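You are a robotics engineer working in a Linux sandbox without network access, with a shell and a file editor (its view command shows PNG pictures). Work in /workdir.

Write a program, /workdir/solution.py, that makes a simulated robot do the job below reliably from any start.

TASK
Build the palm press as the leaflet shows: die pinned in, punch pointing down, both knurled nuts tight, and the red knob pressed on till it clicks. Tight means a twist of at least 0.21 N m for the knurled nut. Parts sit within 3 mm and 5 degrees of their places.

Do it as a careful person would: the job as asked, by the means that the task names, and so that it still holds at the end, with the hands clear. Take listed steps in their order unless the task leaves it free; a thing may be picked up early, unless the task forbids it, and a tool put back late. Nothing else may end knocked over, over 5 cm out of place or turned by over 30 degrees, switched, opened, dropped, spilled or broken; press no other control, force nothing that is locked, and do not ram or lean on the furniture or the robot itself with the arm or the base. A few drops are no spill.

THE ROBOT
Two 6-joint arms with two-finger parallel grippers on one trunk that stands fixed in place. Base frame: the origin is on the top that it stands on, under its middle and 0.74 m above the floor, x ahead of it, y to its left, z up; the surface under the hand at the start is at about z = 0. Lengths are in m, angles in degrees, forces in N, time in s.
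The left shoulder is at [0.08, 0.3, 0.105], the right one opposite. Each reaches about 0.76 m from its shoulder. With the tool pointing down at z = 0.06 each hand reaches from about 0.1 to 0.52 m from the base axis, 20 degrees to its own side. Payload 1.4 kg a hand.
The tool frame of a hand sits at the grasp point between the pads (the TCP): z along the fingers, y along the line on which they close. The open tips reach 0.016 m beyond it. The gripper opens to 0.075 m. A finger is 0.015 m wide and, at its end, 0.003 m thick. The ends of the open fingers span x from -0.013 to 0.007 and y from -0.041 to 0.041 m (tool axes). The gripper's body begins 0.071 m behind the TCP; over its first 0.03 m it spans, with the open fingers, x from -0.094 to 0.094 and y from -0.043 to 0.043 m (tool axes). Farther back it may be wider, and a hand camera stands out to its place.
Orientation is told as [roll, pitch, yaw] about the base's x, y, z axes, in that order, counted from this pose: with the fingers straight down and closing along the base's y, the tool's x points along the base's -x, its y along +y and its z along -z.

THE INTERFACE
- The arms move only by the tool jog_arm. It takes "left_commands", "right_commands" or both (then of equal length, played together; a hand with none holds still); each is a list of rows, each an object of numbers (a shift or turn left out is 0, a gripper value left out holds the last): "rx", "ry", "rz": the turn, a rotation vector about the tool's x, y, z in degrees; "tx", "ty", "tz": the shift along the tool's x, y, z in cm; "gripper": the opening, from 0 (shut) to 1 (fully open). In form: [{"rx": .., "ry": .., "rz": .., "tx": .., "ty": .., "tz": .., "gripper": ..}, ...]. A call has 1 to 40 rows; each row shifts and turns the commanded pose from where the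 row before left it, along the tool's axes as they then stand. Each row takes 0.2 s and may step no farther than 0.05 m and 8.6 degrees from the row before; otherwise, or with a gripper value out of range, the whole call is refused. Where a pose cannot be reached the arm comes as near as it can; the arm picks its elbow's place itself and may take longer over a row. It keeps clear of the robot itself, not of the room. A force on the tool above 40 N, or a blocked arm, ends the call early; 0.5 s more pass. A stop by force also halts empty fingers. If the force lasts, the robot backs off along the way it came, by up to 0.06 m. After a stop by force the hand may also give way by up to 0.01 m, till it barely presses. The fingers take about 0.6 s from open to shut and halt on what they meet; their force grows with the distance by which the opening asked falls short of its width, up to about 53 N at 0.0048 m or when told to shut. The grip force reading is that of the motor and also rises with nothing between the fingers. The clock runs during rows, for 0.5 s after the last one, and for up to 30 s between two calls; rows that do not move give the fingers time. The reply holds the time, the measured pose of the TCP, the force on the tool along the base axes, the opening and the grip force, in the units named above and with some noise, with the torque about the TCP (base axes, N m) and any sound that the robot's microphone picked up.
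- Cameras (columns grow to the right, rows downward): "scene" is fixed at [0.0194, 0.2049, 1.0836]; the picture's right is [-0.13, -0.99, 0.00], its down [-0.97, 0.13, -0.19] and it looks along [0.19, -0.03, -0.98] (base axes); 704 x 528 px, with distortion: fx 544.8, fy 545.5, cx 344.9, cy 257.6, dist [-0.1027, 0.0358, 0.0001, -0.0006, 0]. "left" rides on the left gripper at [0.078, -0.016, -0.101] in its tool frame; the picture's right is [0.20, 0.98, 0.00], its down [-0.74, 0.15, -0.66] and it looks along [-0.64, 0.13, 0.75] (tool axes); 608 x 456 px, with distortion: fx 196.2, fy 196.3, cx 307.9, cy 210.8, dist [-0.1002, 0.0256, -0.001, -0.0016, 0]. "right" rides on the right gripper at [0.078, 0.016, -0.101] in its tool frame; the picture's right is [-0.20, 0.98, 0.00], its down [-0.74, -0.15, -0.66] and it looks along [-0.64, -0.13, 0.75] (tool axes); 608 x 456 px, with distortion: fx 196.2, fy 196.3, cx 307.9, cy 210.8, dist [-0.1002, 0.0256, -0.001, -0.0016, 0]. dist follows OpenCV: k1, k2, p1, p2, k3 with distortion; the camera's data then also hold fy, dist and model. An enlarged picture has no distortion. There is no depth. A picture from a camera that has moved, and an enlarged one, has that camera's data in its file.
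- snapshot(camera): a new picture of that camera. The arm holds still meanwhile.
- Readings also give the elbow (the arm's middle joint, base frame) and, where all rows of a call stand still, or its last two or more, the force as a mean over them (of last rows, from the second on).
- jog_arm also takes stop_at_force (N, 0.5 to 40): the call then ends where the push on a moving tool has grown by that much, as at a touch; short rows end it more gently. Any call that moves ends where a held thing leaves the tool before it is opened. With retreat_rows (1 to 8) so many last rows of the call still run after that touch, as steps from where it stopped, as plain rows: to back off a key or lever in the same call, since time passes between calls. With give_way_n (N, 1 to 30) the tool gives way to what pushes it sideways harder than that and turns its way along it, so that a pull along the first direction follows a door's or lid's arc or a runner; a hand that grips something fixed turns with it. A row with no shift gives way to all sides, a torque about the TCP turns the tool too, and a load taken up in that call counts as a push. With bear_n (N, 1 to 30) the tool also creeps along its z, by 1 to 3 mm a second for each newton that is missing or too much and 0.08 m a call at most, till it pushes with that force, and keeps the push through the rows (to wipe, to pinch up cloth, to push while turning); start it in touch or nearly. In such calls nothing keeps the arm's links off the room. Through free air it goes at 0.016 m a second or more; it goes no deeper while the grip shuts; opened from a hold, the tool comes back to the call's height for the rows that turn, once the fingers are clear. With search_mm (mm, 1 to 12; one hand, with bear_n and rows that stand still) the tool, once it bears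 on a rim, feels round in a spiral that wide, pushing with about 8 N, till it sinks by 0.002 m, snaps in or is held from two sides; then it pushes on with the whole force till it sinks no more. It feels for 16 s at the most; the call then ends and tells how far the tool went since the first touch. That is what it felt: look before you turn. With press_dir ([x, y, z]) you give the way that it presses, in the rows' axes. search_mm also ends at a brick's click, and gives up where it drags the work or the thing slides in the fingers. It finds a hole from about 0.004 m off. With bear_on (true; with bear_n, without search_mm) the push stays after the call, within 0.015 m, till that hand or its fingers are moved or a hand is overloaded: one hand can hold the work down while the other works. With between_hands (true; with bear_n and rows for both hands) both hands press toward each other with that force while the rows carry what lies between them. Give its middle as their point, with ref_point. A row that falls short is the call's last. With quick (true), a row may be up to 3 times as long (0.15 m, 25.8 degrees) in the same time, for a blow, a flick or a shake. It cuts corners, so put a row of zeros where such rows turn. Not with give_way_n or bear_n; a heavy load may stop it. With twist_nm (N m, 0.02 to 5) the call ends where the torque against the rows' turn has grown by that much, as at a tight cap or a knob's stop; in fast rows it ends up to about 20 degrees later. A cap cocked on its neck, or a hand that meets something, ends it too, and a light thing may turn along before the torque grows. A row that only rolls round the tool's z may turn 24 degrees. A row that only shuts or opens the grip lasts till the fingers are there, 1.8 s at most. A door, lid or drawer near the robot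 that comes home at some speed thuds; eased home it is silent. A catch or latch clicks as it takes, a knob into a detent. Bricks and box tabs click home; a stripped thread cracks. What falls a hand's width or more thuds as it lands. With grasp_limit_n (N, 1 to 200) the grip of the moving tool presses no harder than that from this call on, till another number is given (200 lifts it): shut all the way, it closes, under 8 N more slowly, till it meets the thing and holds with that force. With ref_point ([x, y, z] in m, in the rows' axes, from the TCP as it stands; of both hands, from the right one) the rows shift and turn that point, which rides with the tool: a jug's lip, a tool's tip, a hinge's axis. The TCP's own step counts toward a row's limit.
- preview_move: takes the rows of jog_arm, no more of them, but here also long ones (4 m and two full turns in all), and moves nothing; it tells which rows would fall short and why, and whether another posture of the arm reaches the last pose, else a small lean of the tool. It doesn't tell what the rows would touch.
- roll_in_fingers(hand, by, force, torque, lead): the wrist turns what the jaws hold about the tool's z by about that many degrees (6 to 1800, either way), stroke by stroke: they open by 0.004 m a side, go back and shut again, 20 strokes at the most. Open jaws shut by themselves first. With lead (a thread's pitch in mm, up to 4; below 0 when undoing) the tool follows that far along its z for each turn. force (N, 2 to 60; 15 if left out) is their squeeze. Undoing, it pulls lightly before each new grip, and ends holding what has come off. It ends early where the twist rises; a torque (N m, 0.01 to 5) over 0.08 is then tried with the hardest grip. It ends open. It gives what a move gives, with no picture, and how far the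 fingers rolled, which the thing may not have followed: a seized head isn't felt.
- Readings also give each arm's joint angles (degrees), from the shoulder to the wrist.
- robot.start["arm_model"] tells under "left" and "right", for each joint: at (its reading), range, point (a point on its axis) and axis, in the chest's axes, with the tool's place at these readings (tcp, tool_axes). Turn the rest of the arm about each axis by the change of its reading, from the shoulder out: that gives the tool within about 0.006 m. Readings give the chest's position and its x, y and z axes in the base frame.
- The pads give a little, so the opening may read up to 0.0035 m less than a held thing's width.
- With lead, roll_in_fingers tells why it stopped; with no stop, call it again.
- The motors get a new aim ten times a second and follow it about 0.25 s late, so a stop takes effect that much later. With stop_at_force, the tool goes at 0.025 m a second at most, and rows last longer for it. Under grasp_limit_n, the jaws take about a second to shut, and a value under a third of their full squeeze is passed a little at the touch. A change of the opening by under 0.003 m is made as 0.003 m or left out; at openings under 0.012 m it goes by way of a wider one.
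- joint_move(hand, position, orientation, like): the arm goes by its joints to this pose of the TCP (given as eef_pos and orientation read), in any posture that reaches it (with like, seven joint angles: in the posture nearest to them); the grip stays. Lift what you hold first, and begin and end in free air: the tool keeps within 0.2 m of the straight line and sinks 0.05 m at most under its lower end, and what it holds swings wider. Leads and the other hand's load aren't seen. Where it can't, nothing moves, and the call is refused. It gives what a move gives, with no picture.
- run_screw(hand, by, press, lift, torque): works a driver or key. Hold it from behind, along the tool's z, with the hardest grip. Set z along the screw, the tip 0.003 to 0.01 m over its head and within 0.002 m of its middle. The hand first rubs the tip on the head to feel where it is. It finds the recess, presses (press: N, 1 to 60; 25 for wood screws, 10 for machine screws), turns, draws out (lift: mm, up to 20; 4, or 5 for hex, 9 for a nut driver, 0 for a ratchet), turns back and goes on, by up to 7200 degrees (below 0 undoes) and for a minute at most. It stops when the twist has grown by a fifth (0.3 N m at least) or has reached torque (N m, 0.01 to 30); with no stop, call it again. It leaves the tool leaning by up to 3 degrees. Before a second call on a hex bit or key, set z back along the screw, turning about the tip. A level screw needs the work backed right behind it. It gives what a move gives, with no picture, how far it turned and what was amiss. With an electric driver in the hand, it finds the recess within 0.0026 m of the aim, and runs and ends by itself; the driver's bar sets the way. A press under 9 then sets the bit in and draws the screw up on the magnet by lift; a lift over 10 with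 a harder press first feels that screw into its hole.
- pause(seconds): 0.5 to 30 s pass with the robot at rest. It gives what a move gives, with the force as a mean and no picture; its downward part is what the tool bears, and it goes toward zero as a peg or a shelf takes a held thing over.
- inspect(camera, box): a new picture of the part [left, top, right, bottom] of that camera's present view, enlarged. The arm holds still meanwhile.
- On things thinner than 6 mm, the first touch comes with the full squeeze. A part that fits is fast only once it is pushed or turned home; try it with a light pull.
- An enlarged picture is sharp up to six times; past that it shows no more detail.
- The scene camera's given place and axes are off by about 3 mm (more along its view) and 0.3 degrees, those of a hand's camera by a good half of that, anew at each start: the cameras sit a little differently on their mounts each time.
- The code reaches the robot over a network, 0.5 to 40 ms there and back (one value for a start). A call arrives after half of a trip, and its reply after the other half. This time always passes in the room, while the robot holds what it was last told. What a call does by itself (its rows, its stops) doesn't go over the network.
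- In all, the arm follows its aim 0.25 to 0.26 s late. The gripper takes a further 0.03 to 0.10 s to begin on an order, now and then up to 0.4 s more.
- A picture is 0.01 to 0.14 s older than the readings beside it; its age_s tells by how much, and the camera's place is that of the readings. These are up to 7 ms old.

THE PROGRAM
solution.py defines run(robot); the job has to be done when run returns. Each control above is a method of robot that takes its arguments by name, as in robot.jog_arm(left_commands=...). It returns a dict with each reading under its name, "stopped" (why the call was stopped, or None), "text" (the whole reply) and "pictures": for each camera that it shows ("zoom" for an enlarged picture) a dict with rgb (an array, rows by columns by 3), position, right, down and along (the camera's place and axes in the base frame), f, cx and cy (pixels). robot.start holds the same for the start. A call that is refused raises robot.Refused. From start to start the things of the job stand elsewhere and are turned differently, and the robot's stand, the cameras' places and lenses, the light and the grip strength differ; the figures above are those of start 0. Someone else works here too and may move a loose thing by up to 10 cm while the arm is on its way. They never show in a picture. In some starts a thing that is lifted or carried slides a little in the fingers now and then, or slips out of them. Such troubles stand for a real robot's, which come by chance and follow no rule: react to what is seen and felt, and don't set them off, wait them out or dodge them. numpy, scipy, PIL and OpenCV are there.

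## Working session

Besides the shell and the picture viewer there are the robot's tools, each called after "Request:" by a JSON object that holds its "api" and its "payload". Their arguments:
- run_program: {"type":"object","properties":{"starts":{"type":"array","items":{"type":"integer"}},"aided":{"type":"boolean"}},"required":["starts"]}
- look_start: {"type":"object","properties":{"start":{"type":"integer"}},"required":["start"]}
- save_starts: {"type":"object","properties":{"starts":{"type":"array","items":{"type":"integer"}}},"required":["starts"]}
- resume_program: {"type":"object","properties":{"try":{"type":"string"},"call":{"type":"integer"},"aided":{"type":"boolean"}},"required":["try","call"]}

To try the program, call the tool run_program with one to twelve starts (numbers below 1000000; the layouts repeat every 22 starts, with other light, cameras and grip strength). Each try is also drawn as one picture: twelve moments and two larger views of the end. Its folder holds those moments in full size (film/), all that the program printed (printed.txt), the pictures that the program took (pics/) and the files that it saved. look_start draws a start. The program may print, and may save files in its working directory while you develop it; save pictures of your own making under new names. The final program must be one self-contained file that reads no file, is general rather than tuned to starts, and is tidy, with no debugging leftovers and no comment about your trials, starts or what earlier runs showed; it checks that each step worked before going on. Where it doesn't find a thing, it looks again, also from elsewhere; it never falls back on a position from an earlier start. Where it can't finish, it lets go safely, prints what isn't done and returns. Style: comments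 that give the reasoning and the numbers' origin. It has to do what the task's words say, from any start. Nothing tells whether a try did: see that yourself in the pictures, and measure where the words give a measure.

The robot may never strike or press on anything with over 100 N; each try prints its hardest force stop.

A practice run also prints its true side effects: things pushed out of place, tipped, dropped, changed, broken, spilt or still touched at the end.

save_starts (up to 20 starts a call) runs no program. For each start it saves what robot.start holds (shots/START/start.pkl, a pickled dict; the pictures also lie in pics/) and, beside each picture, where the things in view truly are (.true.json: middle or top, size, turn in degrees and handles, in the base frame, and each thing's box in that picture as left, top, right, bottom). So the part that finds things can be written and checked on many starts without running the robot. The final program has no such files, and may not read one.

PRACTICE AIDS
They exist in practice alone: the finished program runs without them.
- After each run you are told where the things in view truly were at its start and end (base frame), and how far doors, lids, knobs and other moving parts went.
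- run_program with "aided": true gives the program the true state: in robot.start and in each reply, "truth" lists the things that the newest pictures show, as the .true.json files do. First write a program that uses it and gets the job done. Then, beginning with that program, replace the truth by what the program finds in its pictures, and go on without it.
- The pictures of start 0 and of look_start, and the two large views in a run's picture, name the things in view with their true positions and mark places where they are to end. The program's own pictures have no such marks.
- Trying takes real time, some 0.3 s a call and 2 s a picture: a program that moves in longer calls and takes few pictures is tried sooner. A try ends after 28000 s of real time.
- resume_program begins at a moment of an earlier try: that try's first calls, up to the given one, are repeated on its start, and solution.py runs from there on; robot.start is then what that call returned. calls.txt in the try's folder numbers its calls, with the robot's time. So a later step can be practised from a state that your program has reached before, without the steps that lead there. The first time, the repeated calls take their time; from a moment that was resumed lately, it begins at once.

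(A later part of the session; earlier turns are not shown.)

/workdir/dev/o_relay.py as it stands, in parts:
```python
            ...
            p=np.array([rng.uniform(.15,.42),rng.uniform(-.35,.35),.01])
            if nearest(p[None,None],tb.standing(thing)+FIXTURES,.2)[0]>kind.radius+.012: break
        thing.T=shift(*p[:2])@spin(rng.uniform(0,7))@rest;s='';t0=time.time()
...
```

```bash
cd /workdir/dev; sed -i 's/FIXTURES/MAST+KEPT_OUT/; s/other\.T/thing.T/' o_relay.py; ls ../runs | grep 035; (timeout 500 python3 o_relay.py 035_start112 nut,knob 3 > /tmp/r1.txt 2>&1 &) ; timeout 500 python3 o_relay.py 035_start114 die,pin 2 > /tmp/r2.txt 2>&1; sleep 1; cat /tmp/r1.txt /tmp/r2.txt
```

```text
035_start110
035_start111
035_start112
035_start113
035_start114
035_start115
035_start118
035_start119
035_start120
035_start121
035_start123
035_start124
knurled nut 0 lean 0 [0.29 0.32]  SEAT 0.74 g0 t10>10 rel0 0s
knurled nut 0 lean 0 [ 0.41 -0.13]  SEAT 0.70 g0 t29>30 rel0 0s
knurled nut 0 lean 0 [ 0.37 -0.06]  SEAT 0.73 g0 t10>10 rel0 0s
knurled nut 1 lean 180 [0.16 0.18]  relay 0.053 g0 t40>-34 lean106 drop0; relay 0.938 g0 t19>-26 lean44 drop0; SEAT 0.59 g0 t-29>14 rel0 11s
knurled nut 1 lean 180 [0.24 0.2 ]  relay 0.056 g0 t40>-34 lean106 drop0; relay 0.907 g0 t10>-36 lean44 drop0; SEAT 0.54 g0 t-20>24 rel0 9s
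knurled nut 1 lean 180 [ 0.27 -0.26]  relay 0.063 g0 t40>-34 lean106 drop0; relay 0.680 g0 t9>-36 lean44 drop0; SEAT 0.36 g0 t-9>34 rel0 9s
knurled nut 2 lean 90 [ 0.35 -0.15]  relay 0.703 g0 t9>-36 lean44 drop0; SEAT 0.36 g0 t-10>34 rel0 1s
knurled nut 2 lean 90 [0.41 0.01]  relay 0.895 g0 t10>-36 lean44 drop0; SEAT 0.61 g0 t-20>24 rel0 2s
knurled nut 2 lean 90 [0.32 0.19]  relay 0.002 g0 t40>40 lean90 drop0; relay 0.708 g0 t10>-36 lean44 drop0; SEAT 0.37 g0 t-10>34 rel0 2s
knurled nut 3 lean 44 [ 0.4  -0.32]  relay 0.681 g0 t9>10 lean44 drop0; SEAT 0.36 g0 t-9>34 rel0 0s
knurled nut 3 lean 44 [ 0.27 -0.31]  SEAT 0.27 g0 t0>44 rel0 0s
knurled nut 3 lean 44 [0.38 0.07]  SEAT 0.18 g0 t47>3 rel0 0s
knob 0 lean 0 [0.38 0.01]  SEAT 0.89 g0 t20>20 rel0 0s
knob 0 lean 0 [ 0.35 -0.25]  SEAT 0.83 g0 t40>40 rel0 0s
knob 0 lean 0 [0.33 0.2 ]  SEAT 0.79 g0 t40>40 rel0 0s
knob 1 lean 180 [ 0.37 -0.22]  relay 0.572 g0 t40>-42 lean98 drop0; SEAT 0.57 g0 t46>43 rel0 5s
knob 1 lean 180 [ 0.39 -0.02]  relay 0.622 g0 t40>-42 lean98 drop0; SEAT 0.59 g0 t46>43 rel0 7s
knob 1 lean 180 [0.15 0.1 ]  relay 0.623 g0 t40>-42 lean98 drop0; SEAT 0.59 g0 t46>43 rel0 7s
knob 2 lean 90 [ 0.38 -0.15]  SEAT 0.59 g0 t47>43 rel0 0s
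knob 2 lean 90 [0.32 0.21]  relay 0.773 g0 t-20>-20 lean90 drop0; SEAT 0.58 g0 t47>43 rel0 1s
knob 2 lean 90 [ 0.39 -0.05]  SEAT 0.50 g0 t47>43 rel0 0s
knob 3 lean 56 [0.16 0.12]  relay 0.739 g0 t19>20 lean56 drop0; SEAT 0.39 g0 t-9>46 rel0 1s
knob 3 lean 56 [ 0.33 -0.18]  SEAT 0.67 g0 t-19>36 rel0 0s
knob 3 lean 56 [0.21 0.23]  SEAT 0.78 g0 t-19>36 rel0 0s
die 0 lean 0 [0.29 0.32]  SEAT 0.36 g0 t29>30 rel0 0s
die 0 lean 0 [0.26 0.03]  SEAT 0.57 g0 t10>10 rel0 0s
die 1 lean 180 [0.28 0.34]  relay 0.015 g1 t-29>52 lean98 drop0; relay 0.688 g2 t9>10 lean90 drop0; SEAT 0.36 g0 t47>43 rel0 3s
die 1 lean 180 [0.18 0.09]  relay 0.040 g1 t40>-42 lean98 drop0; relay 0.678 g2 t10>10 lean90 drop0; SEAT 0.36 g0 t47>43 rel0 5s
die 2 lean 90 [0.32 0.29]  relay 0.668 g2 t10>10 lean90 drop0; SEAT 0.36 g0 t47>43 rel0 1s
die 2 lean 90 [0.38 0.26]  relay 0.669 g1 t20>20 lean90 drop0; SEAT 0.35 g0 t47>43 rel0 2s
die 3 lean 90 [0.21 0.1 ]  relay 0.494 g2 t40>-42 lean90 drop0; SEAT 0.36 g0 t47>43 rel0 3s
die 3 lean 90 [0.28 0.28]  relay 0.089 g3 t-37>45 lean8 drop0; SEAT 0.37 g0 t29>30 rel0 2s
die 4 lean 90 [0.33 0.29]  relay 0.490 g2 t40>-42 lean90 drop0; SEAT 0.36 g0 t47>43 rel0 2s
die 4 lean 90 [ 0.15 -0.17]  relay 0.002 g2 t20>20 lean90 drop0; relay 0.009 g2 t-20>54 lean90 drop0; relay 0.692 g2 t9>10 lean90 drop0; SEAT 0.36 g0 t47>43 rel0 5s
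die pin 0 lean 0 [0.18 0.09]  SEAT 0.59 g0 t29>30 rel0 2s
die pin 0 lean 0 [0.27 0.26]  SEAT 0.56 g0 t40>40 rel0 1s
die pin 1 lean 180 [ 0.37 -0.11]  relay 0.353 g0 t40>-34 lean106 drop0; SEAT 0.35 g0 t39>50 rel0 12s
die pin 1 lean 180 [0.2  0.35]  relay 0.352 g0 t40>-34 lean106 drop0; SEAT 0.35 g0 t39>50 rel0 12s
die pin 2 lean 90 [ 0.34 -0.26]  relay 0.397 g0 t-20>-33 lean77 drop0; SEAT 0.36 g0 t29>47 rel0 8s
die pin 2 lean 90 [0.26 0.12]  SEAT 0.14 g0 t47>43 rel0 2s
die pin 3 lean 77 [0.31 0.24]  SEAT 0.24 g0 t47>30 rel0 1s
die pin 3 lean 77 [0.31 0.33]  SEAT 0.34 g0 t-29>47 rel0 1s
```

Request:
{"api": "run_program", "payload": {"starts": [111,113,118,124,125,126,127,128,129,130,131,132], "aided": true}}

```text
start 111: the program ran to its end; ended at 1684 s after 1098 calls; force stops 0; side effects: none; picture: runs/036_start111/film.png
truly, at the start (base frame, m): brass die middle [0.254, 0.39, 0.01], turned 166.0 degrees; red die pin middle [0.322, 0.125, 0.018], turned 93.0 degrees; ram plate middle [0.423, -0.001, 0.019], turned 70.0 degrees; green crosshead middle [0.431, -0.305, 0.006], turned -79.0 degrees; push rod middle [0.187, -0.215, 0.049], turned -122.0 degrees; brass collar middle [0.231, 0.152, 0.01], turned -81.0 degrees; yellow press spring middle [0.453, 0.305, 0.02], turned 35.0 degrees; white spacer middle [0.431, -0.113, 0.014], turned 137.0 degrees; brass collar middle [0.105, 0.191, 0.01], turned 94.0 degrees; yellow press spring middle [0.27, 0.114, 0.02], turned -10.0 degrees; white spacer middle [0.372, -0.109, 0.014], turned -5.0 degrees; red palm knob middle [0.244, -0.332, 0.015], turned 70.0 degrees; knurled nut middle [0.383, -0.196, 0.009], turned -177.0 degrees; knurled nut middle [0.303, -0.441, 0.009], turned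 168.0 degrees; wooden rest middle [0.405, 0.19, 0.012], turned -90.0 degrees; pin block middle [0.201, -0.192, 0.011], turned -122.0 degrees
truly, at the end (base frame, m): brass die middle [0.28, -0.02, 0.034], turned -90.0 degrees; red die pin middle [0.259, -0.02, 0.031], turned 107.0 degrees; ram plate middle [0.297, -0.02, 0.087], turned 90.0 degrees; green crosshead middle [0.297, -0.02, 0.134], turned 90.0 degrees; push rod middle [0.297, -0.02, 0.14], turned -60.0 degrees; brass collar middle [0.297, 0.038, 0.034], turned -82.0 degrees; yellow press spring middle [0.297, 0.038, 0.064], turned -1.0 degrees; white spacer middle [0.297, 0.038, 0.112], turned 168.0 degrees; brass collar middle [0.297, -0.078, 0.034], turned 154.0 degrees; yellow press spring middle [0.297, -0.078, 0.064], turned -25.0 degrees; white spacer middle [0.297, -0.078, 0.112], turned 9.0 degrees; red palm knob middle [0.297, -0.02, 0.186], turned 175.0 degrees; knurled nut middle [0.297, -0.078, 0.149], turned -149.0 degrees; knurled nut middle [0.297, 0.038, 0.149], turned -117.0 degrees; pin block middle [0.201, -0.193, 0.011], turned -122.0 degrees; wooden rest middle [0.405, 0.19, 0.012], turned -90.0 degrees
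Trouble with the ram plate: the ram plate is not where it was seen.
The nut is tight: it bore 0.70 N m after 6.1 turns.
The nut is tight: it bore 0.76 N m after 6.3 turns.
The press is built.
cpu 97 real 1457

start 113: the program ran to its end; ended at 2006 s after 1292 calls; force stops 0; side effects: none; picture: runs/036_start113/film.png
truly, at the start (base frame, m): brass die middle [0.109, 0.039, 0.01], turned -157.0 degrees; red die pin middle [0.227, -0.224, 0.018], turned 158.0 degrees; ram plate middle [0.547, 0.281, 0.019], turned 122.0 degrees; green crosshead middle [0.45, -0.231, 0.006], turned -81.0 degrees; push rod middle [0.287, -0.219, 0.049], turned -120.0 degrees; brass collar middle [0.252, 0.115, 0.01], turned -76.0 degrees; yellow press spring middle [0.237, 0.369, 0.02], turned -137.0 degrees; white spacer middle [0.159, -0.098, 0.014], turned 144.0 degrees; brass collar middle [0.176, 0.008, 0.01], turned -8.0 degrees; yellow press spring middle [0.322, 0.163, 0.02], turned 74.0 degrees; white spacer middle [0.337, -0.423, 0.014], turned 161.0 degrees; red palm knob middle [0.193, -0.297, 0.015], turned 175.0 degrees; knurled nut middle [0.476, 0.023, 0.009], turned -154.0 degrees; knurled nut middle [0.472, -0.033, 0.009], turned -35.0 degrees; wooden rest middle [0.405, 0.19, 0.012], turned -90.0 degrees; pin block middle [0.301, -0.196, 0.011], turned -120.0 degrees
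truly, at the end (base frame, m): brass die middle [0.281, -0.02, 0.034], turned -91.0 degrees; red die pin middle [0.26, -0.02, 0.031], turned -128.0 degrees; ram plate middle [0.298, -0.02, 0.087], turned -90.0 degrees; green crosshead middle [0.298, -0.02, 0.134], turned -90.0 degrees; push rod middle [0.297, -0.02, 0.14], turned -90.0 degrees; brass collar middle [0.297, -0.078, 0.034], turned -84.0 degrees; yellow press spring middle [0.298, -0.078, 0.064], turned 107.0 degrees; white spacer middle [0.298, 0.038, 0.112], turned 176.0 degrees; brass collar middle [0.298, 0.037, 0.034], turned 22.0 degrees; yellow press spring middle [0.298, 0.038, 0.064], turned 62.0 degrees; white spacer middle [0.297, -0.078, 0.112], turned -140.0 degrees; red palm knob middle [0.297, -0.02, 0.186], turned 129.0 degrees; knurled nut middle [0.297, -0.078, 0.149], turned -168.0 degrees; knurled nut middle [0.297, 0.038, 0.149], turned -31.0 degrees; pin block middle [0.3, -0.197, 0.011], turned -120.0 degrees; wooden rest middle [0.405, 0.19, 0.012], turned -90.0 degrees
Trouble with the ram plate: the ram plate is not where it was seen.
Trouble with the ram plate: from close by it is a ram plate that leans 91 degrees.
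Trouble with the ram plate: from close by it is a ram plate that leans 90 degrees.
Trouble with the ram plate: from close by it is a ram plate that leans 90 degrees.
Trouble with the ram plate: from close by it is a ram plate that leans 90 degrees.
Trouble with the ram plate: the ram plate is not where it was seen.
The nut is tight: it bore 0.61 N m after 6.2 turns.
The nut is tight: it bore 0.61 N m after 6.4 turns.
The press is built.
cpu 157 real 1604

start 118: the program ran to its end; ended at 1479 s after 888 calls; force stops 0; side effects: none; picture: runs/036_start118/film.png
truly, at the start (base frame, m): brass die middle [0.118, 0.084, 0.01], turned 159.0 degrees; red die pin middle [0.467, -0.241, 0.018], turned -170.0 degrees; ram plate middle [0.198, 0.177, 0.019], turned -11.0 degrees; green crosshead middle [0.357, -0.249, 0.006], turned 106.0 degrees; push rod middle [0.266, -0.226, 0.049], turned -64.0 degrees; brass collar middle [0.171, 0.322, 0.01], turned 106.0 degrees; yellow press spring middle [0.4, 0.157, 0.02], turned 59.0 degrees; white spacer middle [0.383, 0.028, 0.014], turned 171.0 degrees; brass collar middle [0.169, 0.005, 0.01], turned -109.0 degrees; yellow press spring middle [0.201, 0.101, 0.02], turned -169.0 degrees; white spacer middle [0.135, -0.131, 0.014], turned 101.0 degrees; red palm knob middle [0.16, -0.371, 0.015], turned 173.0 degrees; knurled nut middle [0.095, -0.025, 0.009], turned -7.0 degrees; knurled nut middle [0.269, -0.102, 0.009], turned 59.0 degrees; wooden rest middle [0.405, 0.24, 0.012], turned -90.0 degrees; pin block middle [0.255, -0.202, 0.011], turned -64.0 degrees
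truly, at the end (base frame, m): brass die middle [0.281, 0.03, 0.034], turned -90.0 degrees; red die pin middle [0.259, 0.03, 0.031], turned -126.0 degrees; ram plate middle [0.297, 0.03, 0.087], turned -90.0 degrees; green crosshead middle [0.298, 0.031, 0.134], turned -90.0 degrees; push rod middle [0.297, 0.03, 0.14], turned -45.0 degrees; brass collar middle [0.297, -0.028, 0.034], turned 45.0 degrees; yellow press spring middle [0.298, 0.088, 0.064], turned 43.0 degrees; white spacer middle [0.297, -0.028, 0.112], turned 125.0 degrees; brass collar middle [0.297, 0.088, 0.034], turned -76.0 degrees; yellow press spring middle [0.297, -0.027, 0.064], turned 145.0 degrees; white spacer middle [0.297, 0.088, 0.112], turned 147.0 degrees; red palm knob middle [0.297, 0.03, 0.186], turned -126.0 degrees; knurled nut middle [0.297, -0.028, 0.149], turned -126.0 degrees; knurled nut middle [0.297, 0.088, 0.149], turned 88.0 degrees; pin block middle [0.254, -0.2, 0.011], turned -64.0 degrees; wooden rest middle [0.405, 0.24, 0.012], turned -90.0 degrees
Trouble with the die: the die is not where it was seen.
The nut is tight: it bore 0.62 N m after 6.2 turns.
The nut is tight: it bore 0.67 N m after 7.0 turns.
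The press is built.
cpu 76 real 1255

start 124: the program ran to its end; ended at 1952 s after 1220 calls; force stops 0; side effects: none; picture: runs/036_start124/film.png
truly, at the start (base frame, m): brass die middle [0.238, 0.329, 0.01], turned 28.0 degrees; red die pin middle [0.119, -0.235, 0.018], turned 17.0 degrees; ram plate middle [0.354, 0.303, 0.016], turned 94.0 degrees; green crosshead middle [0.439, -0.091, 0.006], turned 89.0 degrees; push rod middle [0.241, -0.207, 0.049], turned -55.0 degrees; brass collar middle [0.171, 0.162, 0.01], turned -60.0 degrees; yellow press spring middle [0.312, 0.227, 0.02], turned -79.0 degrees; white spacer middle [0.294, -0.366, 0.014], turned 83.0 degrees; brass collar middle [0.414, 0.118, 0.01], turned -147.0 degrees; yellow press spring middle [0.277, 0.173, 0.02], turned 178.0 degrees; white spacer middle [0.362, -0.323, 0.014], turned -92.0 degrees; red palm knob middle [0.324, -0.134, 0.015], turned 136.0 degrees; knurled nut middle [0.129, 0.045, 0.009], turned -172.0 degrees; knurled nut middle [0.482, -0.272, 0.009], turned 29.0 degrees; wooden rest middle [0.405, 0.24, 0.012], turned -90.0 degrees; pin block middle [0.225, -0.184, 0.011], turned -55.0 degrees
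truly, at the end (base frame, m): brass die middle [0.281, 0.03, 0.034], turned -90.0 degrees; red die pin middle [0.259, 0.03, 0.031], turned 2.0 degrees; ram plate middle [0.297, 0.03, 0.087], turned 90.0 degrees; green crosshead middle [0.298, 0.031, 0.134], turned 90.0 degrees; push rod middle [0.297, 0.03, 0.14], turned -29.0 degrees; brass collar middle [0.297, -0.028, 0.034], turned -91.0 degrees; yellow press spring middle [0.297, -0.027, 0.064], turned -149.0 degrees; white spacer middle [0.297, -0.028, 0.112], turned -49.0 degrees; red palm knob middle [0.297, 0.03, 0.186], turned 136.0 degrees; knurled nut middle [0.297, 0.088, 0.149], turned -158.0 degrees; knurled nut middle [0.297, -0.028, 0.149], turned 144.0 degrees; wooden rest middle [0.405, 0.24, 0.012], turned -90.0 degrees; pin block middle [0.225, -0.182, 0.011], turned -54.0 degrees; blue cord spool middle [0.635, 0.49, 0.045], turned -90.0 degrees; yellow webbing roll middle [0.625, -0.42, 0.013], turned -90.0 degrees
Trouble with the die pin: the right arm stopped: out of reach.
Trouble with the ram plate: from close by it is a ram plate that leans 90 degrees.
Trouble with the ram plate: from close by it is a ram plate that leans 90 degrees.
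Trouble with the ram plate: from close by it is a ram plate that leans 90 degrees.
Trouble with the ram plate: from close by it is a ram plate that leans 90 degrees.
Trouble with the ram plate: from close by it is a ram plate that leans 65 degrees.
Trouble with the ram plate: no grip brings the ram plate to its place.
The nut is tight: it bore 0.52 N m after 6.1 turns.
Trouble with the knurled nut: the right arm stopped: stopped in row 10 (right hand): the held thing left the tool; the commanded pose is now the measured one.
The nut is tight: it bore 0.60 N m after 6.3 turns.
The press is built.
cpu 161 real 1570

start 125: the program ran to its end; ended at 1487 s after 951 calls; force stops 0; side effects: none; picture: runs/036_start125/film.png
truly, at the start (base frame, m): brass die middle [0.254, 0.433, 0.01], turned -72.0 degrees; red die pin middle [0.338, -0.144, 0.018], turned -164.0 degrees; ram plate middle [0.449, 0.338, 0.019], turned 79.0 degrees; green crosshead middle [0.347, -0.289, 0.006], turned 137.0 degrees; push rod middle [0.236, -0.147, 0.049], turned -60.0 degrees; brass collar middle [0.362, 0.409, 0.01], turned -69.0 degrees; yellow press spring middle [0.298, 0.23, 0.02], turned 86.0 degrees; white spacer middle [0.078, 0.062, 0.014], turned 22.0 degrees; brass collar middle [0.222, 0.263, 0.01], turned -173.0 degrees; white spacer middle [0.064, -0.125, 0.014], turned -125.0 degrees; red palm knob middle [0.531, -0.149, 0.015], turned -69.0 degrees; knurled nut middle [0.434, 0.159, 0.009], turned -89.0 degrees; knurled nut middle [0.308, -0.07, 0.009], turned 50.0 degrees; wooden rest middle [0.405, 0.29, 0.012], turned -90.0 degrees; press base middle [0.285, 0.08, 0.074], turned -90.0 degrees; yellow webbing roll middle [0.625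, -0.37, 0.013], turned -90.0 degrees
truly, at the end (base frame, m): brass die middle [0.281, 0.08, 0.034], turned -90.0 degrees; red die pin middle [0.259, 0.08, 0.031], turned -163.0 degrees; ram plate middle [0.296, 0.08, 0.087], turned -90.0 degrees; green crosshead middle [0.297, 0.079, 0.134], turned -90.0 degrees; push rod middle [0.297, 0.079, 0.14], turned -28.0 degrees; brass collar middle [0.297, 0.138, 0.034], turned -115.0 degrees; yellow press spring middle [0.297, 0.138, 0.064], turned 71.0 degrees; white spacer middle [0.297, 0.022, 0.112], turned 117.0 degrees; brass collar middle [0.297, 0.022, 0.034], turned 126.0 degrees; yellow press spring middle [0.297, 0.022, 0.064], turned -81.0 degrees; white spacer middle [0.297, 0.138, 0.112], turned -34.0 degrees; red palm knob middle [0.297, 0.079, 0.186], turned -54.0 degrees; knurled nut middle [0.297, 0.022, 0.149], turned -146.0 degrees; knurled nut middle [0.297, 0.138, 0.149], turned 58.0 degrees; wooden rest middle [0.405, 0.29, 0.012], turned -90.0 degrees; pin block middle [0.223, -0.124, 0.011], turned -60.0 degrees
The nut is tight: it bore 0.59 N m after 6.4 turns.
The nut is tight: it bore 0.52 N m after 6.3 turns.
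Trouble with the push rod: the push rod has slid off.
The press is built.
cpu 70 real 1320

start 126: the program ran to its end; ended at 1525 s after 963 calls; force stops 0; side effects: none; picture: runs/036_start126/film.png
truly, at the start (base frame, m): brass die middle [0.175, 0.134, 0.01], turned 84.0 degrees; red die pin middle [0.189, -0.125, 0.018], turned -27.0 degrees; ram plate middle [0.415, 0.233, 0.019], turned 56.0 degrees; green crosshead middle [0.4, -0.456, 0.006], turned -91.0 degrees; push rod middle [0.284, -0.326, 0.049], turned -57.0 degrees; brass collar middle [0.239, 0.053, 0.01], turned 165.0 degrees; yellow press spring middle [0.446, -0.003, 0.02], turned 157.0 degrees; white spacer middle [0.213, -0.446, 0.014], turned -4.0 degrees; brass collar middle [0.348, 0.026, 0.01], turned 38.0 degrees; yellow press spring middle [0.269, 0.134, 0.02], turned 115.0 degrees; white spacer middle [0.033, -0.163, 0.014], turned -69.0 degrees; red palm knob middle [0.262, -0.519, 0.015], turned 49.0 degrees; knurled nut middle [0.188, 0.055, 0.009], turned 150.0 degrees; knurled nut middle [0.426, -0.189, 0.009], turned 158.0 degrees; pin block middle [0.269, -0.303, 0.011], turned -57.0 degrees; press base middle [0.285, -0.12, 0.074], turned -90.0 degrees
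truly, at the end (base frame, m): brass die middle [0.281, -0.12, 0.034], turned -90.0 degrees; red die pin middle [0.259, -0.12, 0.031], turned -72.0 degrees; ram plate middle [0.298, -0.12, 0.087], turned 90.0 degrees; green crosshead middle [0.297, -0.12, 0.134], turned -91.0 degrees; push rod middle [0.297, -0.12, 0.14], turned -24.0 degrees; brass collar middle [0.297, -0.178, 0.034], turned 167.0 degrees; yellow press spring middle [0.297, -0.178, 0.064], turned 141.0 degrees; white spacer middle [0.297, -0.062, 0.112], turned 102.0 degrees; brass collar middle [0.297, -0.062, 0.034], turned 39.0 degrees; yellow press spring middle [0.298, -0.062, 0.064], turned 100.0 degrees; white spacer middle [0.297, -0.178, 0.112], turned -114.0 degrees; red palm knob middle [0.297, -0.12, 0.186], turned 124.0 degrees; knurled nut middle [0.297, -0.062, 0.149], turned 117.0 degrees; knurled nut middle [0.297, -0.178, 0.149], turned 145.0 degrees; pin block middle [0.267, -0.303, 0.011], turned -58.0 degrees; press base middle [0.285, -0.12, 0.074], turned -90.0 degrees
Trouble with the ram plate: the ram plate is not where it was seen.
Trouble with the ram plate: the fingers closed to 13 mm on the ram plate.
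Trouble with the crosshead: the right arm stopped: stopped in row 8 (right hand): the held thing left the tool; the commanded pose is now the measured one.
The nut is tight: it bore 0.54 N m after 6.1 turns.
The nut is tight: it bore 0.54 N m after 6.2 turns.
The press is built.
cpu 91 real 1247

start 127: the program ran to its end; ended at 1428 s after 894 calls; force stops 0; side effects: none; picture: runs/036_start127/film.png
truly, at the start (base frame, m): brass die middle [0.109, -0.013, 0.01], turned 170.0 degrees; red die pin middle [0.235, -0.244, 0.018], turned 180.0 degrees; ram plate middle [0.353, 0.181, 0.022], turned -89.0 degrees; green crosshead middle [0.364, -0.048, 0.006], turned 120.0 degrees; push rod middle [0.235, -0.181, 0.049], turned -106.0 degrees; brass collar middle [0.087, 0.153, 0.01], turned 42.0 degrees; yellow press spring middle [0.28, 0.2, 0.02], turned -27.0 degrees; white spacer middle [0.277, -0.259, 0.014], turned 130.0 degrees; brass collar middle [0.059, 0.059, 0.01], turned -68.0 degrees; yellow press spring middle [0.133, 0.22, 0.02], turned -156.0 degrees; white spacer middle [0.256, -0.449, 0.014], turned 116.0 degrees; red palm knob middle [0.041, -0.081, 0.015], turned -173.0 degrees; knurled nut middle [0.244, -0.331, 0.009], turned 12.0 degrees; knurled nut middle [0.178, -0.356, 0.009], turned 145.0 degrees; wooden rest middle [0.355, 0.24, 0.012], turned -90.0 degrees; leaflet middle [0.551, 0.166, 0.133], turned -86.0 degrees
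truly, at the end (base frame, m): brass die middle [0.231, 0.03, 0.034], turned -91.0 degrees; red die pin middle [0.209, 0.03, 0.031], turned -91.0 degrees; ram plate middle [0.246, 0.03, 0.087], turned -90.0 degrees; green crosshead middle [0.247, 0.029, 0.134], turned 90.0 degrees; push rod middle [0.246, 0.029, 0.14], turned -91.0 degrees; brass collar middle [0.247, -0.028, 0.034], turned 12.0 degrees; yellow press spring middle [0.247, 0.088, 0.064], turned -67.0 degrees; white spacer middle [0.247, 0.088, 0.112], turned 170.0 degrees; brass collar middle [0.247, 0.088, 0.034], turned 29.0 degrees; yellow press spring middle [0.247, -0.028, 0.064], turned 114.0 degrees; white spacer middle [0.246, -0.028, 0.112], turned -155.0 degrees; red palm knob middle [0.246, 0.029, 0.186], turned 96.0 degrees; knurled nut middle [0.247, 0.088, 0.149], turned 110.0 degrees; knurled nut middle [0.247, -0.028, 0.149], turned -69.0 degrees; wooden rest middle [0.355, 0.241, 0.012], turned -90.0 degrees; pin block middle [0.242, -0.153, 0.011], turned -107.0 degrees
The nut is tight: it bore 0.64 N m after 6.1 turns.
The nut is tight: it bore 0.59 N m after 6.4 turns.
The press is built.
cpu 73 real 1163

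start 128: the program ran to its end; ended at 1546 s after 962 calls; force stops 0; side effects: none; picture: runs/036_start128/film.png
truly, at the start (base frame, m): brass die middle [0.383, 0.084, 0.01], turned -178.0 degrees; red die pin middle [0.154, -0.232, 0.018], turned 84.0 degrees; ram plate middle [0.461, -0.028, 0.019], turned 105.0 degrees; green crosshead middle [0.349, -0.196, 0.006], turned 86.0 degrees; push rod middle [0.141, -0.039, 0.049], turned -109.0 degrees; brass collar middle [0.148, 0.236, 0.01], turned 136.0 degrees; yellow press spring middle [0.375, 0.158, 0.02], turned -39.0 degrees; white spacer middle [0.208, -0.343, 0.014], turned -72.0 degrees; brass collar middle [0.308, 0.507, 0.01], turned 177.0 degrees; yellow press spring middle [0.43, 0.399, 0.02], turned -92.0 degrees; white spacer middle [0.113, -0.126, 0.014], turned 3.0 degrees; red palm knob middle [0.452, -0.208, 0.015], turned -131.0 degrees; knurled nut middle [0.39, -0.065, 0.009], turned 155.0 degrees; knurled nut middle [0.533, -0.221, 0.009], turned 175.0 degrees; wooden rest middle [0.405, 0.29, 0.012], turned -90.0 degrees; press base middle [0.285, 0.08, 0.074], turned -90.0 degrees
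truly, at the end (base frame, m): brass die middle [0.281, 0.08, 0.034], turned -90.0 degrees; red die pin middle [0.259, 0.08, 0.031], turned -81.0 degrees; ram plate middle [0.297, 0.08, 0.087], turned 90.0 degrees; green crosshead middle [0.297, 0.081, 0.134], turned 90.0 degrees; push rod middle [0.297, 0.08, 0.14], turned -78.0 degrees; brass collar middle [0.297, 0.022, 0.034], turned -180.0 degrees; brass collar middle [0.297, 0.138, 0.034], turned 106.0 degrees; yellow press spring middle [0.297, 0.138, 0.064], turned -138.0 degrees; white spacer middle [0.297, 0.138, 0.112], turned 61.0 degrees; red palm knob middle [0.297, 0.08, 0.186], turned -87.0 degrees; knurled nut middle [0.297, 0.138, 0.149], turned 101.0 degrees; knurled nut middle [0.297, 0.022, 0.149], turned -162.0 degrees; wooden rest middle [0.405, 0.29, 0.012], turned -90.0 degrees; press base middle [0.285, 0.08, 0.074], turned -90.0 degrees; yellow webbing roll middle [0.625, -0.37, 0.013], turned -90.0 degrees; blue cord spool middle [0.635, 0.54, 0.045], turned -90.0 degrees
The nut is tight: it bore 0.56 N m after 6.5 turns.
Trouble with the knurled nut: the nut is no longer on its stud.
Trouble with the knurled nut: the knurled nut is not seen in its place.
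The nut is tight: it bore 0.52 N m after 7.1 turns.
The press is built.
cpu 85 real 1311

start 129: the program ran to its end; ended at 1691 s after 1066 calls; force stops 0; side effects: none; picture: runs/036_start129/film.png
truly, at the start (base frame, m): brass die middle [0.319, 0.109, 0.01], turned -134.0 degrees; red die pin middle [0.139, -0.264, 0.018], turned -48.0 degrees; ram plate middle [0.194, 0.235, 0.019], turned 92.0 degrees; green crosshead middle [0.378, -0.157, 0.006], turned -94.0 degrees; push rod middle [0.331, -0.351, 0.049], turned -87.0 degrees; brass collar middle [0.227, 0.023, 0.01], turned -99.0 degrees; yellow press spring middle [0.511, 0.15, 0.02], turned -157.0 degrees; white spacer middle [0.402, -0.519, 0.014], turned -176.0 degrees; brass collar middle [0.146, -0.032, 0.01], turned -103.0 degrees; yellow press spring middle [0.194, -0.028, 0.02], turned 42.0 degrees; white spacer middle [0.403, -0.455, 0.014], turned 15.0 degrees; red palm knob middle [0.121, -0.442, 0.015], turned 133.0 degrees; knurled nut middle [0.386, -0.041, 0.009], turned 157.0 degrees; knurled nut middle [0.15, -0.116, 0.009], turned 120.0 degrees; pin block middle [0.33, -0.324, 0.011], turned -87.0 degrees; wooden rest middle [0.405, 0.09, 0.012], turned -90.0 degrees
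truly, at the end (base frame, m): brass die middle [0.28, -0.12, 0.034], turned -90.0 degrees; red die pin middle [0.258, -0.12, 0.031], turned 162.0 degrees; ram plate middle [0.296, -0.119, 0.087], turned 90.0 degrees; green crosshead middle [0.296, -0.119, 0.134], turned -90.0 degrees; push rod middle [0.296, -0.12, 0.14], turned -45.0 degrees; brass collar middle [0.297, -0.062, 0.034], turned -119.0 degrees; yellow press spring middle [0.297, -0.178, 0.064], turned 157.0 degrees; white spacer middle [0.297, -0.178, 0.112], turned -115.0 degrees; brass collar middle [0.297, -0.178, 0.034], turned -116.0 degrees; yellow press spring middle [0.297, -0.062, 0.064], turned -42.0 degrees; white spacer middle [0.297, -0.062, 0.112], turned 89.0 degrees; red palm knob middle [0.296, -0.12, 0.186], turned 179.0 degrees; knurled nut middle [0.297, -0.178, 0.149], turned -152.0 degrees; knurled nut middle [0.297, -0.062, 0.149], turned 84.0 degrees; pin block middle [0.326, -0.325, 0.011], turned -91.0 degrees; press base middle [0.285, -0.12, 0.074], turned -90.0 degrees
Trouble with the die pin: the right hand is held 15 mm off its aim.
Trouble with the die pin: the die pin has slid off.
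Trouble with the die pin: the die pin has slid off.
Trouble with the crosshead: the right arm stopped: stopped in row 6 (right hand): the held thing left the tool; the commanded pose is now the measured one.
Trouble with the crosshead: the left hand is held 7 mm off its aim.
The nut is tight: it bore 0.60 N m after 6.4 turns.
The nut is tight: it bore 0.67 N m after 6.1 turns.
The press is built.
cpu 76 real 1359

start 130: the program ran to its end; ended at 1784 s after 1077 calls; force stops 0; side effects: none; picture: runs/036_start130/film.png
truly, at the start (base frame, m): brass die middle [0.254, 0.25, 0.01], turned 106.0 degrees; red die pin middle [0.329, 0.015, 0.018], turned 4.0 degrees; ram plate middle [0.401, 0.286, 0.019], turned -81.0 degrees; green crosshead middle [0.448, -0.289, 0.006], turned -168.0 degrees; push rod middle [0.201, -0.167, 0.049], turned -69.0 degrees; brass collar middle [0.355, 0.4, 0.01], turned -174.0 degrees; yellow press spring middle [0.344, 0.124, 0.02], turned 35.0 degrees; white spacer middle [0.408, 0.085, 0.014], turned -51.0 degrees; brass collar middle [0.219, 0.326, 0.01], turned -125.0 degrees; yellow press spring middle [0.073, 0.088, 0.02], turned 129.0 degrees; white spacer middle [0.233, -0.236, 0.014], turned 36.0 degrees; red palm knob middle [0.319, -0.417, 0.015], turned -145.0 degrees; knurled nut middle [0.425, -0.125, 0.009], turned -176.0 degrees; knurled nut middle [0.315, -0.136, 0.009], turned 145.0 degrees; wooden rest middle [0.355, 0.24, 0.012], turned -90.0 degrees; yellow webbing roll middle [0.575, -0.42, 0.013], turned -90.0 degrees
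truly, at the end (base frame, m): brass die middle [0.231, 0.03, 0.034], turned -90.0 degrees; red die pin middle [0.209, 0.03, 0.031], turned 3.0 degrees; ram plate middle [0.247, 0.029, 0.087], turned 90.0 degrees; green crosshead middle [0.247, 0.029, 0.134], turned -90.0 degrees; push rod middle [0.247, 0.029, 0.14], turned -60.0 degrees; brass collar middle [0.247, 0.088, 0.034], turned 126.0 degrees; white spacer middle [0.247, 0.087, 0.112], turned -69.0 degrees; brass collar middle [0.246, -0.028, 0.034], turned 141.0 degrees; white spacer middle [0.247, -0.029, 0.112], turned 110.0 degrees; red palm knob middle [0.247, 0.029, 0.186], turned -55.0 degrees; knurled nut middle [0.247, 0.088, 0.149], turned 127.0 degrees; knurled nut middle [0.247, -0.028, 0.149], turned 114.0 degrees; wooden rest middle [0.355, 0.24, 0.012], turned -90.0 degrees; blue cord spool middle [0.585, 0.49, 0.045], turned -90.0 degrees; yellow webbing roll middle [0.575, -0.42, 0.013], turned -90.0 degrees; pin block middle [0.191, -0.141, 0.011], turned -69.0 degrees
Trouble with the die pin: the die pin has slid off.
Trouble with the knurled nut: the left arm stopped: stopped in row 6 (left hand): the held thing left the tool; the commanded pose is now the measured one.
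The nut is tight: it bore 0.58 N m after 7.2 turns.
The nut is tight: it bore 0.60 N m after 6.8 turns.
The press is built.
cpu 103 real 1431

start 131: the program ran to its end; ended at 1495 s after 943 calls; force stops 0; side effects: none; picture: runs/036_start131/film.png
truly, at the start (base frame, m): brass die middle [0.402, 0.184, 0.01], turned 23.0 degrees; red die pin middle [0.137, 0.17, 0.018], turned 54.0 degrees; ram plate middle [0.268, 0.27, 0.019], turned 51.0 degrees; green crosshead middle [0.195, -0.387, 0.006], turned 159.0 degrees; push rod middle [0.125, -0.069, 0.049], turned -72.0 degrees; brass collar middle [0.336, 0.372, 0.01], turned -17.0 degrees; yellow press spring middle [0.143, 0.448, 0.02], turned -121.0 degrees; white spacer middle [0.433, -0.243, 0.014], turned -169.0 degrees; brass collar middle [0.401, 0.115, 0.01], turned 87.0 degrees; yellow press spring middle [0.457, 0.398, 0.02], turned 130.0 degrees; white spacer middle [0.214, -0.064, 0.014], turned 147.0 degrees; red palm knob middle [0.394, -0.019, 0.015], turned -161.0 degrees; knurled nut middle [0.425, -0.086, 0.009], turned 105.0 degrees; knurled nut middle [0.214, -0.121, 0.009], turned -154.0 degrees; wooden rest middle [0.405, 0.29, 0.012], turned -90.0 degrees; press base middle [0.285, 0.08, 0.074], turned -90.0 degrees
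truly, at the end (base frame, m): brass die middle [0.281, 0.08, 0.034], turned -89.0 degrees; red die pin middle [0.259, 0.08, 0.031], turned 24.0 degrees; ram plate middle [0.296, 0.08, 0.087], turned -90.0 degrees; green crosshead middle [0.297, 0.08, 0.134], turned -90.0 degrees; push rod middle [0.297, 0.08, 0.14], turned -29.0 degrees; brass collar middle [0.297, 0.138, 0.034], turned -79.0 degrees; yellow press spring middle [0.297, 0.022, 0.064], turned 88.0 degrees; white spacer middle [0.297, 0.022, 0.112], turned -124.0 degrees; brass collar middle [0.297, 0.022, 0.034], turned 61.0 degrees; yellow press spring middle [0.297, 0.138, 0.064], turned 66.0 degrees; red palm knob middle [0.297, 0.08, 0.186], turned -131.0 degrees; knurled nut middle [0.297, 0.022, 0.149], turned 113.0 degrees; knurled nut middle [0.297, 0.138, 0.149], turned -123.0 degrees; wooden rest middle [0.405, 0.29, 0.012], turned -90.0 degrees; press base middle [0.285, 0.08, 0.074], turned -90.0 degrees; yellow webbing roll middle [0.625, -0.37, 0.013], turned -90.0 degrees
The nut is tight: it bore 0.52 N m after 6.2 turns.
The nut is tight: it bore 0.52 N m after 6.2 turns.
The press is built.
cpu 75 real 1220

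start 132: the program ran to its end; ended at 25 s after 12 calls; force stops 0; side effects: none; picture: runs/036_start132/film.png
truly, at the start (base frame, m): brass die middle [0.212, 0.49, 0.01], turned 134.0 degrees; red die pin middle [0.373, -0.069, 0.018], turned -87.0 degrees; ram plate middle [0.198, 0.298, 0.019], turned 155.0 degrees; green crosshead middle [0.432, 0.061, 0.006], turned -96.0 degrees; push rod middle [0.246, -0.13, 0.049], turned -77.0 degrees; brass collar middle [0.164, 0.068, 0.01], turned 163.0 degrees; yellow press spring middle [0.494, 0.399, 0.02], turned -162.0 degrees; white spacer middle [0.402, -0.275, 0.014], turned -38.0 degrees; brass collar middle [0.374, 0.182, 0.01], turned -120.0 degrees; yellow press spring middle [0.261, 0.212, 0.02], turned -46.0 degrees; white spacer middle [0.377, 0.061, 0.014], turned 76.0 degrees; red palm knob middle [0.383, -0.146, 0.015], turned 59.0 degrees; knurled nut middle [0.141, 0.139, 0.009], turned 172.0 degrees; knurled nut middle [0.149, -0.073, 0.009], turned 158.0 degrees; wooden rest middle [0.405, 0.29, 0.012], turned -90.0 degrees; press base middle [0.285, 0.08, 0.074], turned -90.0 degrees
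truly, at the end (base frame, m): brass die middle [0.212, 0.49, 0.01], turned 134.0 degrees; red die pin middle [0.373, -0.069, 0.018], turned -87.0 degrees; ram plate middle [0.198, 0.298, 0.019], turned 155.0 degrees; green crosshead middle [0.432, 0.061, 0.006], turned -96.0 degrees; push rod middle [0.246, -0.13, 0.049], turned -77.0 degrees; brass collar middle [0.164, 0.068, 0.01], turned 163.0 degrees; yellow press spring middle [0.494, 0.399, 0.02], turned -162.0 degrees; white spacer middle [0.402, -0.275, 0.014], turned -38.0 degrees; brass collar middle [0.374, 0.182, 0.01], turned -120.0 degrees; yellow press spring middle [0.261, 0.212, 0.02], turned -46.0 degrees; white spacer middle [0.377, 0.061, 0.014], turned 76.0 degrees; red palm knob middle [0.383, -0.146, 0.015], turned 59.0 degrees; knurled nut middle [0.141, 0.139, 0.009], turned 172.0 degrees; knurled nut middle [0.149, -0.073, 0.009], turned 158.0 degrees; wooden rest middle [0.405, 0.29, 0.012], turned -90.0 degrees; press base middle [0.285, 0.08, 0.074], turned -90.0 degrees
Stopped: the press base is not in view. Not built in: every part.
cpu 2 real 19
```

```bash
cd /workdir/dev; cat src/60_survey.py; cat ../runs/036_start132/log.txt | cut -c1-400; ls ../runs/036_start132/pics ../runs/036_start132/n; cat ../runs/036_start132/calls.txt | cut -c1-150
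```

```text
# ---------------------------------------------------------------- learning the arms' errors

def locate_camera(table, pictures, starts, covariance, reaches):
    """Fit the base from each start; returns the camera's true pose, the agreement and the covariance."""
    picture = pictures[0]
    seen, agreement, covariance = max(
        (fit(BASE.solids, start, pictures, covariance, reaches, apply(inv(start), picture.eye))
         for start in starts), key=lambda result: result[1])
    camera = table.base.T @ inv(seen) @ picture.T
    for each in pictures: note("base", each, BASE, seen, ag=agreement, moved=between(picture.T, camera))
    return camera, agreement, covariance


def learn_from_base(table, arm, loose):
    """One sighting for the arm's error model; `loose` while the camera may be several degrees off."""
    picture = arm.look(table.base.corners, 25 if loose else 10)
    base = table.base.T
    starts = [base]
    if loose:
        clues = Clues(picture, base[:3, 3], 2.5 * MM)
        for _ in range(2):
            middle = picture.project(base[:3, 3])
            old, new = picture.rays([middle, middle + clues.match(BASE, base, 20)[1]])
            swing = turn(np.cross(old, new) / norm(old) / norm(new))
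            base = pose(swing, picture.eye - swing @ picture.eye) @ base
        starts = [nudged(base, np.r_[0, 0, 0, new / norm(new) * roll * DEG]) for roll in (0, -4, 4)]
    camera, agreement, covariance = locate_camera(
        table, [picture], starts, spread(20, 20, 5, 5) if loose else spread(5, 5, 1.5, 1.5),
        (20, 14, 10, 8, 5, 4, 3, 2) if loose else (10, 6, 4, 3, 2))
    if agreement > 0.55:
        arm.error.learn(arm.q, camera, covariance)
    return agreement > 0.55


def views_of_base(table, arm):
    """Postures that differ in every joint and from which the hand's camera sees the base."""
    toward = np.arctan2(*(table.base.T[:3, 3] - ARM_BASE[arm.side])[1::-1])
    # Heading (from the line to the base), tilt, the tool's distance from the base, its height.
    for heading, tilt, back, height in ((0, 25, 60, 230), (-45, 30, 40, 240), (-85, 15, 0, 220),
                                        (-20, 45, 100, 220), (20, 20, 130, 210), (50, 35, 40, 230),
                                        (90, 15, 30, 215), (10, 25, -10, 215)):
        heading = toward + heading * DEG
        at = table.base.T[:3, 3] + rz(heading) @ [-back * MM, 0, height * MM]
        # The wrist bends only so far: lean the hand outward till the arm reaches the pose.
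        poses = [nudged(hand(at, heading, tilt * DEG), np.r_[0, 0, 0, rz(toward) @ [0, -lean * DEG, 0]])
                 for lean in range(0, 40, 5)]
        q = arm.error.joints(poses)
        q = q[joint_room(q) > 4 * DEG][:1]
        if len(q) and table.clearance(arm, q, FULL_GAP, table.standing())[0] > 25 * MM:
            yield q[0]


def calibrate(table, arm):
    learnt = 0
    for q in views_of_base(table, arm):
        table.travel(arm, q)
        learnt += learn_from_base(table, arm, loose=learnt < 3)
    if learnt < 4:
        raise Trouble(f"the {arm.side} hand's camera does not make out the press base")


def find_base(table, camera):
    """Look for the base with this camera; a hand first turns to the middle of the table."""
    for arm in table.arms:
        table.park(arm)
    if camera in table.arms:
        table.travel(camera, np.r_[50 * DEG, LIFTED, 0])
    table.things = []
    survey(table, camera, [BASE])
    if not table.things:
        raise Trouble("the press base is not in view")
    T = table.best(BASE)[0].T
    table.base = Thing(BASE, shift(*T[:2, 3]) @ spin(yaw_of(T)))
    table.things = [table.base]


def set_up(table):
    """Find the base, learn both arms' errors from it, and look the table over."""
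    for camera in (table.scene, *table.arms):
        try:
            find_base(table, camera)
            pictures = []
            for arm in table.arms:
                arm.error.forget()
                calibrate(table, arm)
                if arm is table.arms[0]:
                    # The arm knows better than that first view where on the table the base is.
                    table.base.T = arm.error.recentre() @ table.base.T
                table.travel(arm, np.r_[35 * DEG, LIFTED, 0])
                pictures.append(arm.snapshot())
            find_leaflet(table, pictures)
            table.things += [Thing(wall, shift(*table.base.T[:2, 3])) for wall in WALLS]
            return look_over(table, [*PARTS, BLOCK, REST])
        except Trouble as trouble:
            last = trouble
    raise last
6 guess#1 press base n=30 best=[(0.95, 'press base'), (0.85, 'press base')] at=[309.01  37.69  75.3 ]
7 guess#2  n=4 best=[] at=[455.58  30.19  75.3 ]
11 guess#3 press base n=30 best=[(0.99, 'press base'), (0.7, 'press base')] at=[279.97  39.63  75.3 ]
11 STOP  why=Traceback (most recent call last):
  File "solution.py", line 2547, in run
    set_up(table)
    ~~~~~~^^^^^^^
  File "solution.py", line 1646, in set_up
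    raise last
  File "solution.py", line 1631, in set_up
    find_base(table, camera)
    ~~~~~~~~~^^^^^^^^^^^^^^^
  File "solution.py", line 1621, in find_base
    raise Trouble("the press base is not in view")
<run_path>.Trouble: the press base is not in view

../runs/036_start132/n:
001_guess.jpg
002_guess.jpg
003_guess.jpg

../runs/036_start132/pics:
000_left.json
000_left.png
000_right.json
000_right.png
000_scene.json
000_scene.png
004_scene.json
004_scene.png
006_left.json
006_left.png
007_zoom.json
007_zoom.png
008_zoom.json
008_zoom.png
012_right.json
012_right.png
013_zoom.json
013_zoom.png
1 3.6 s jog_arm
2 6.9 s jog_arm
3 6.9 s snapshot
4 11.2 s jog_arm
5 11.2 s snapshot
6 11.4 s inspect
7 11.9 s inspect
8 16.1 s jog_arm
9 20.3 s jog_arm
10 20.3 s snapshot
11 20.4 s inspect
12 25.1 s jog_arm
```

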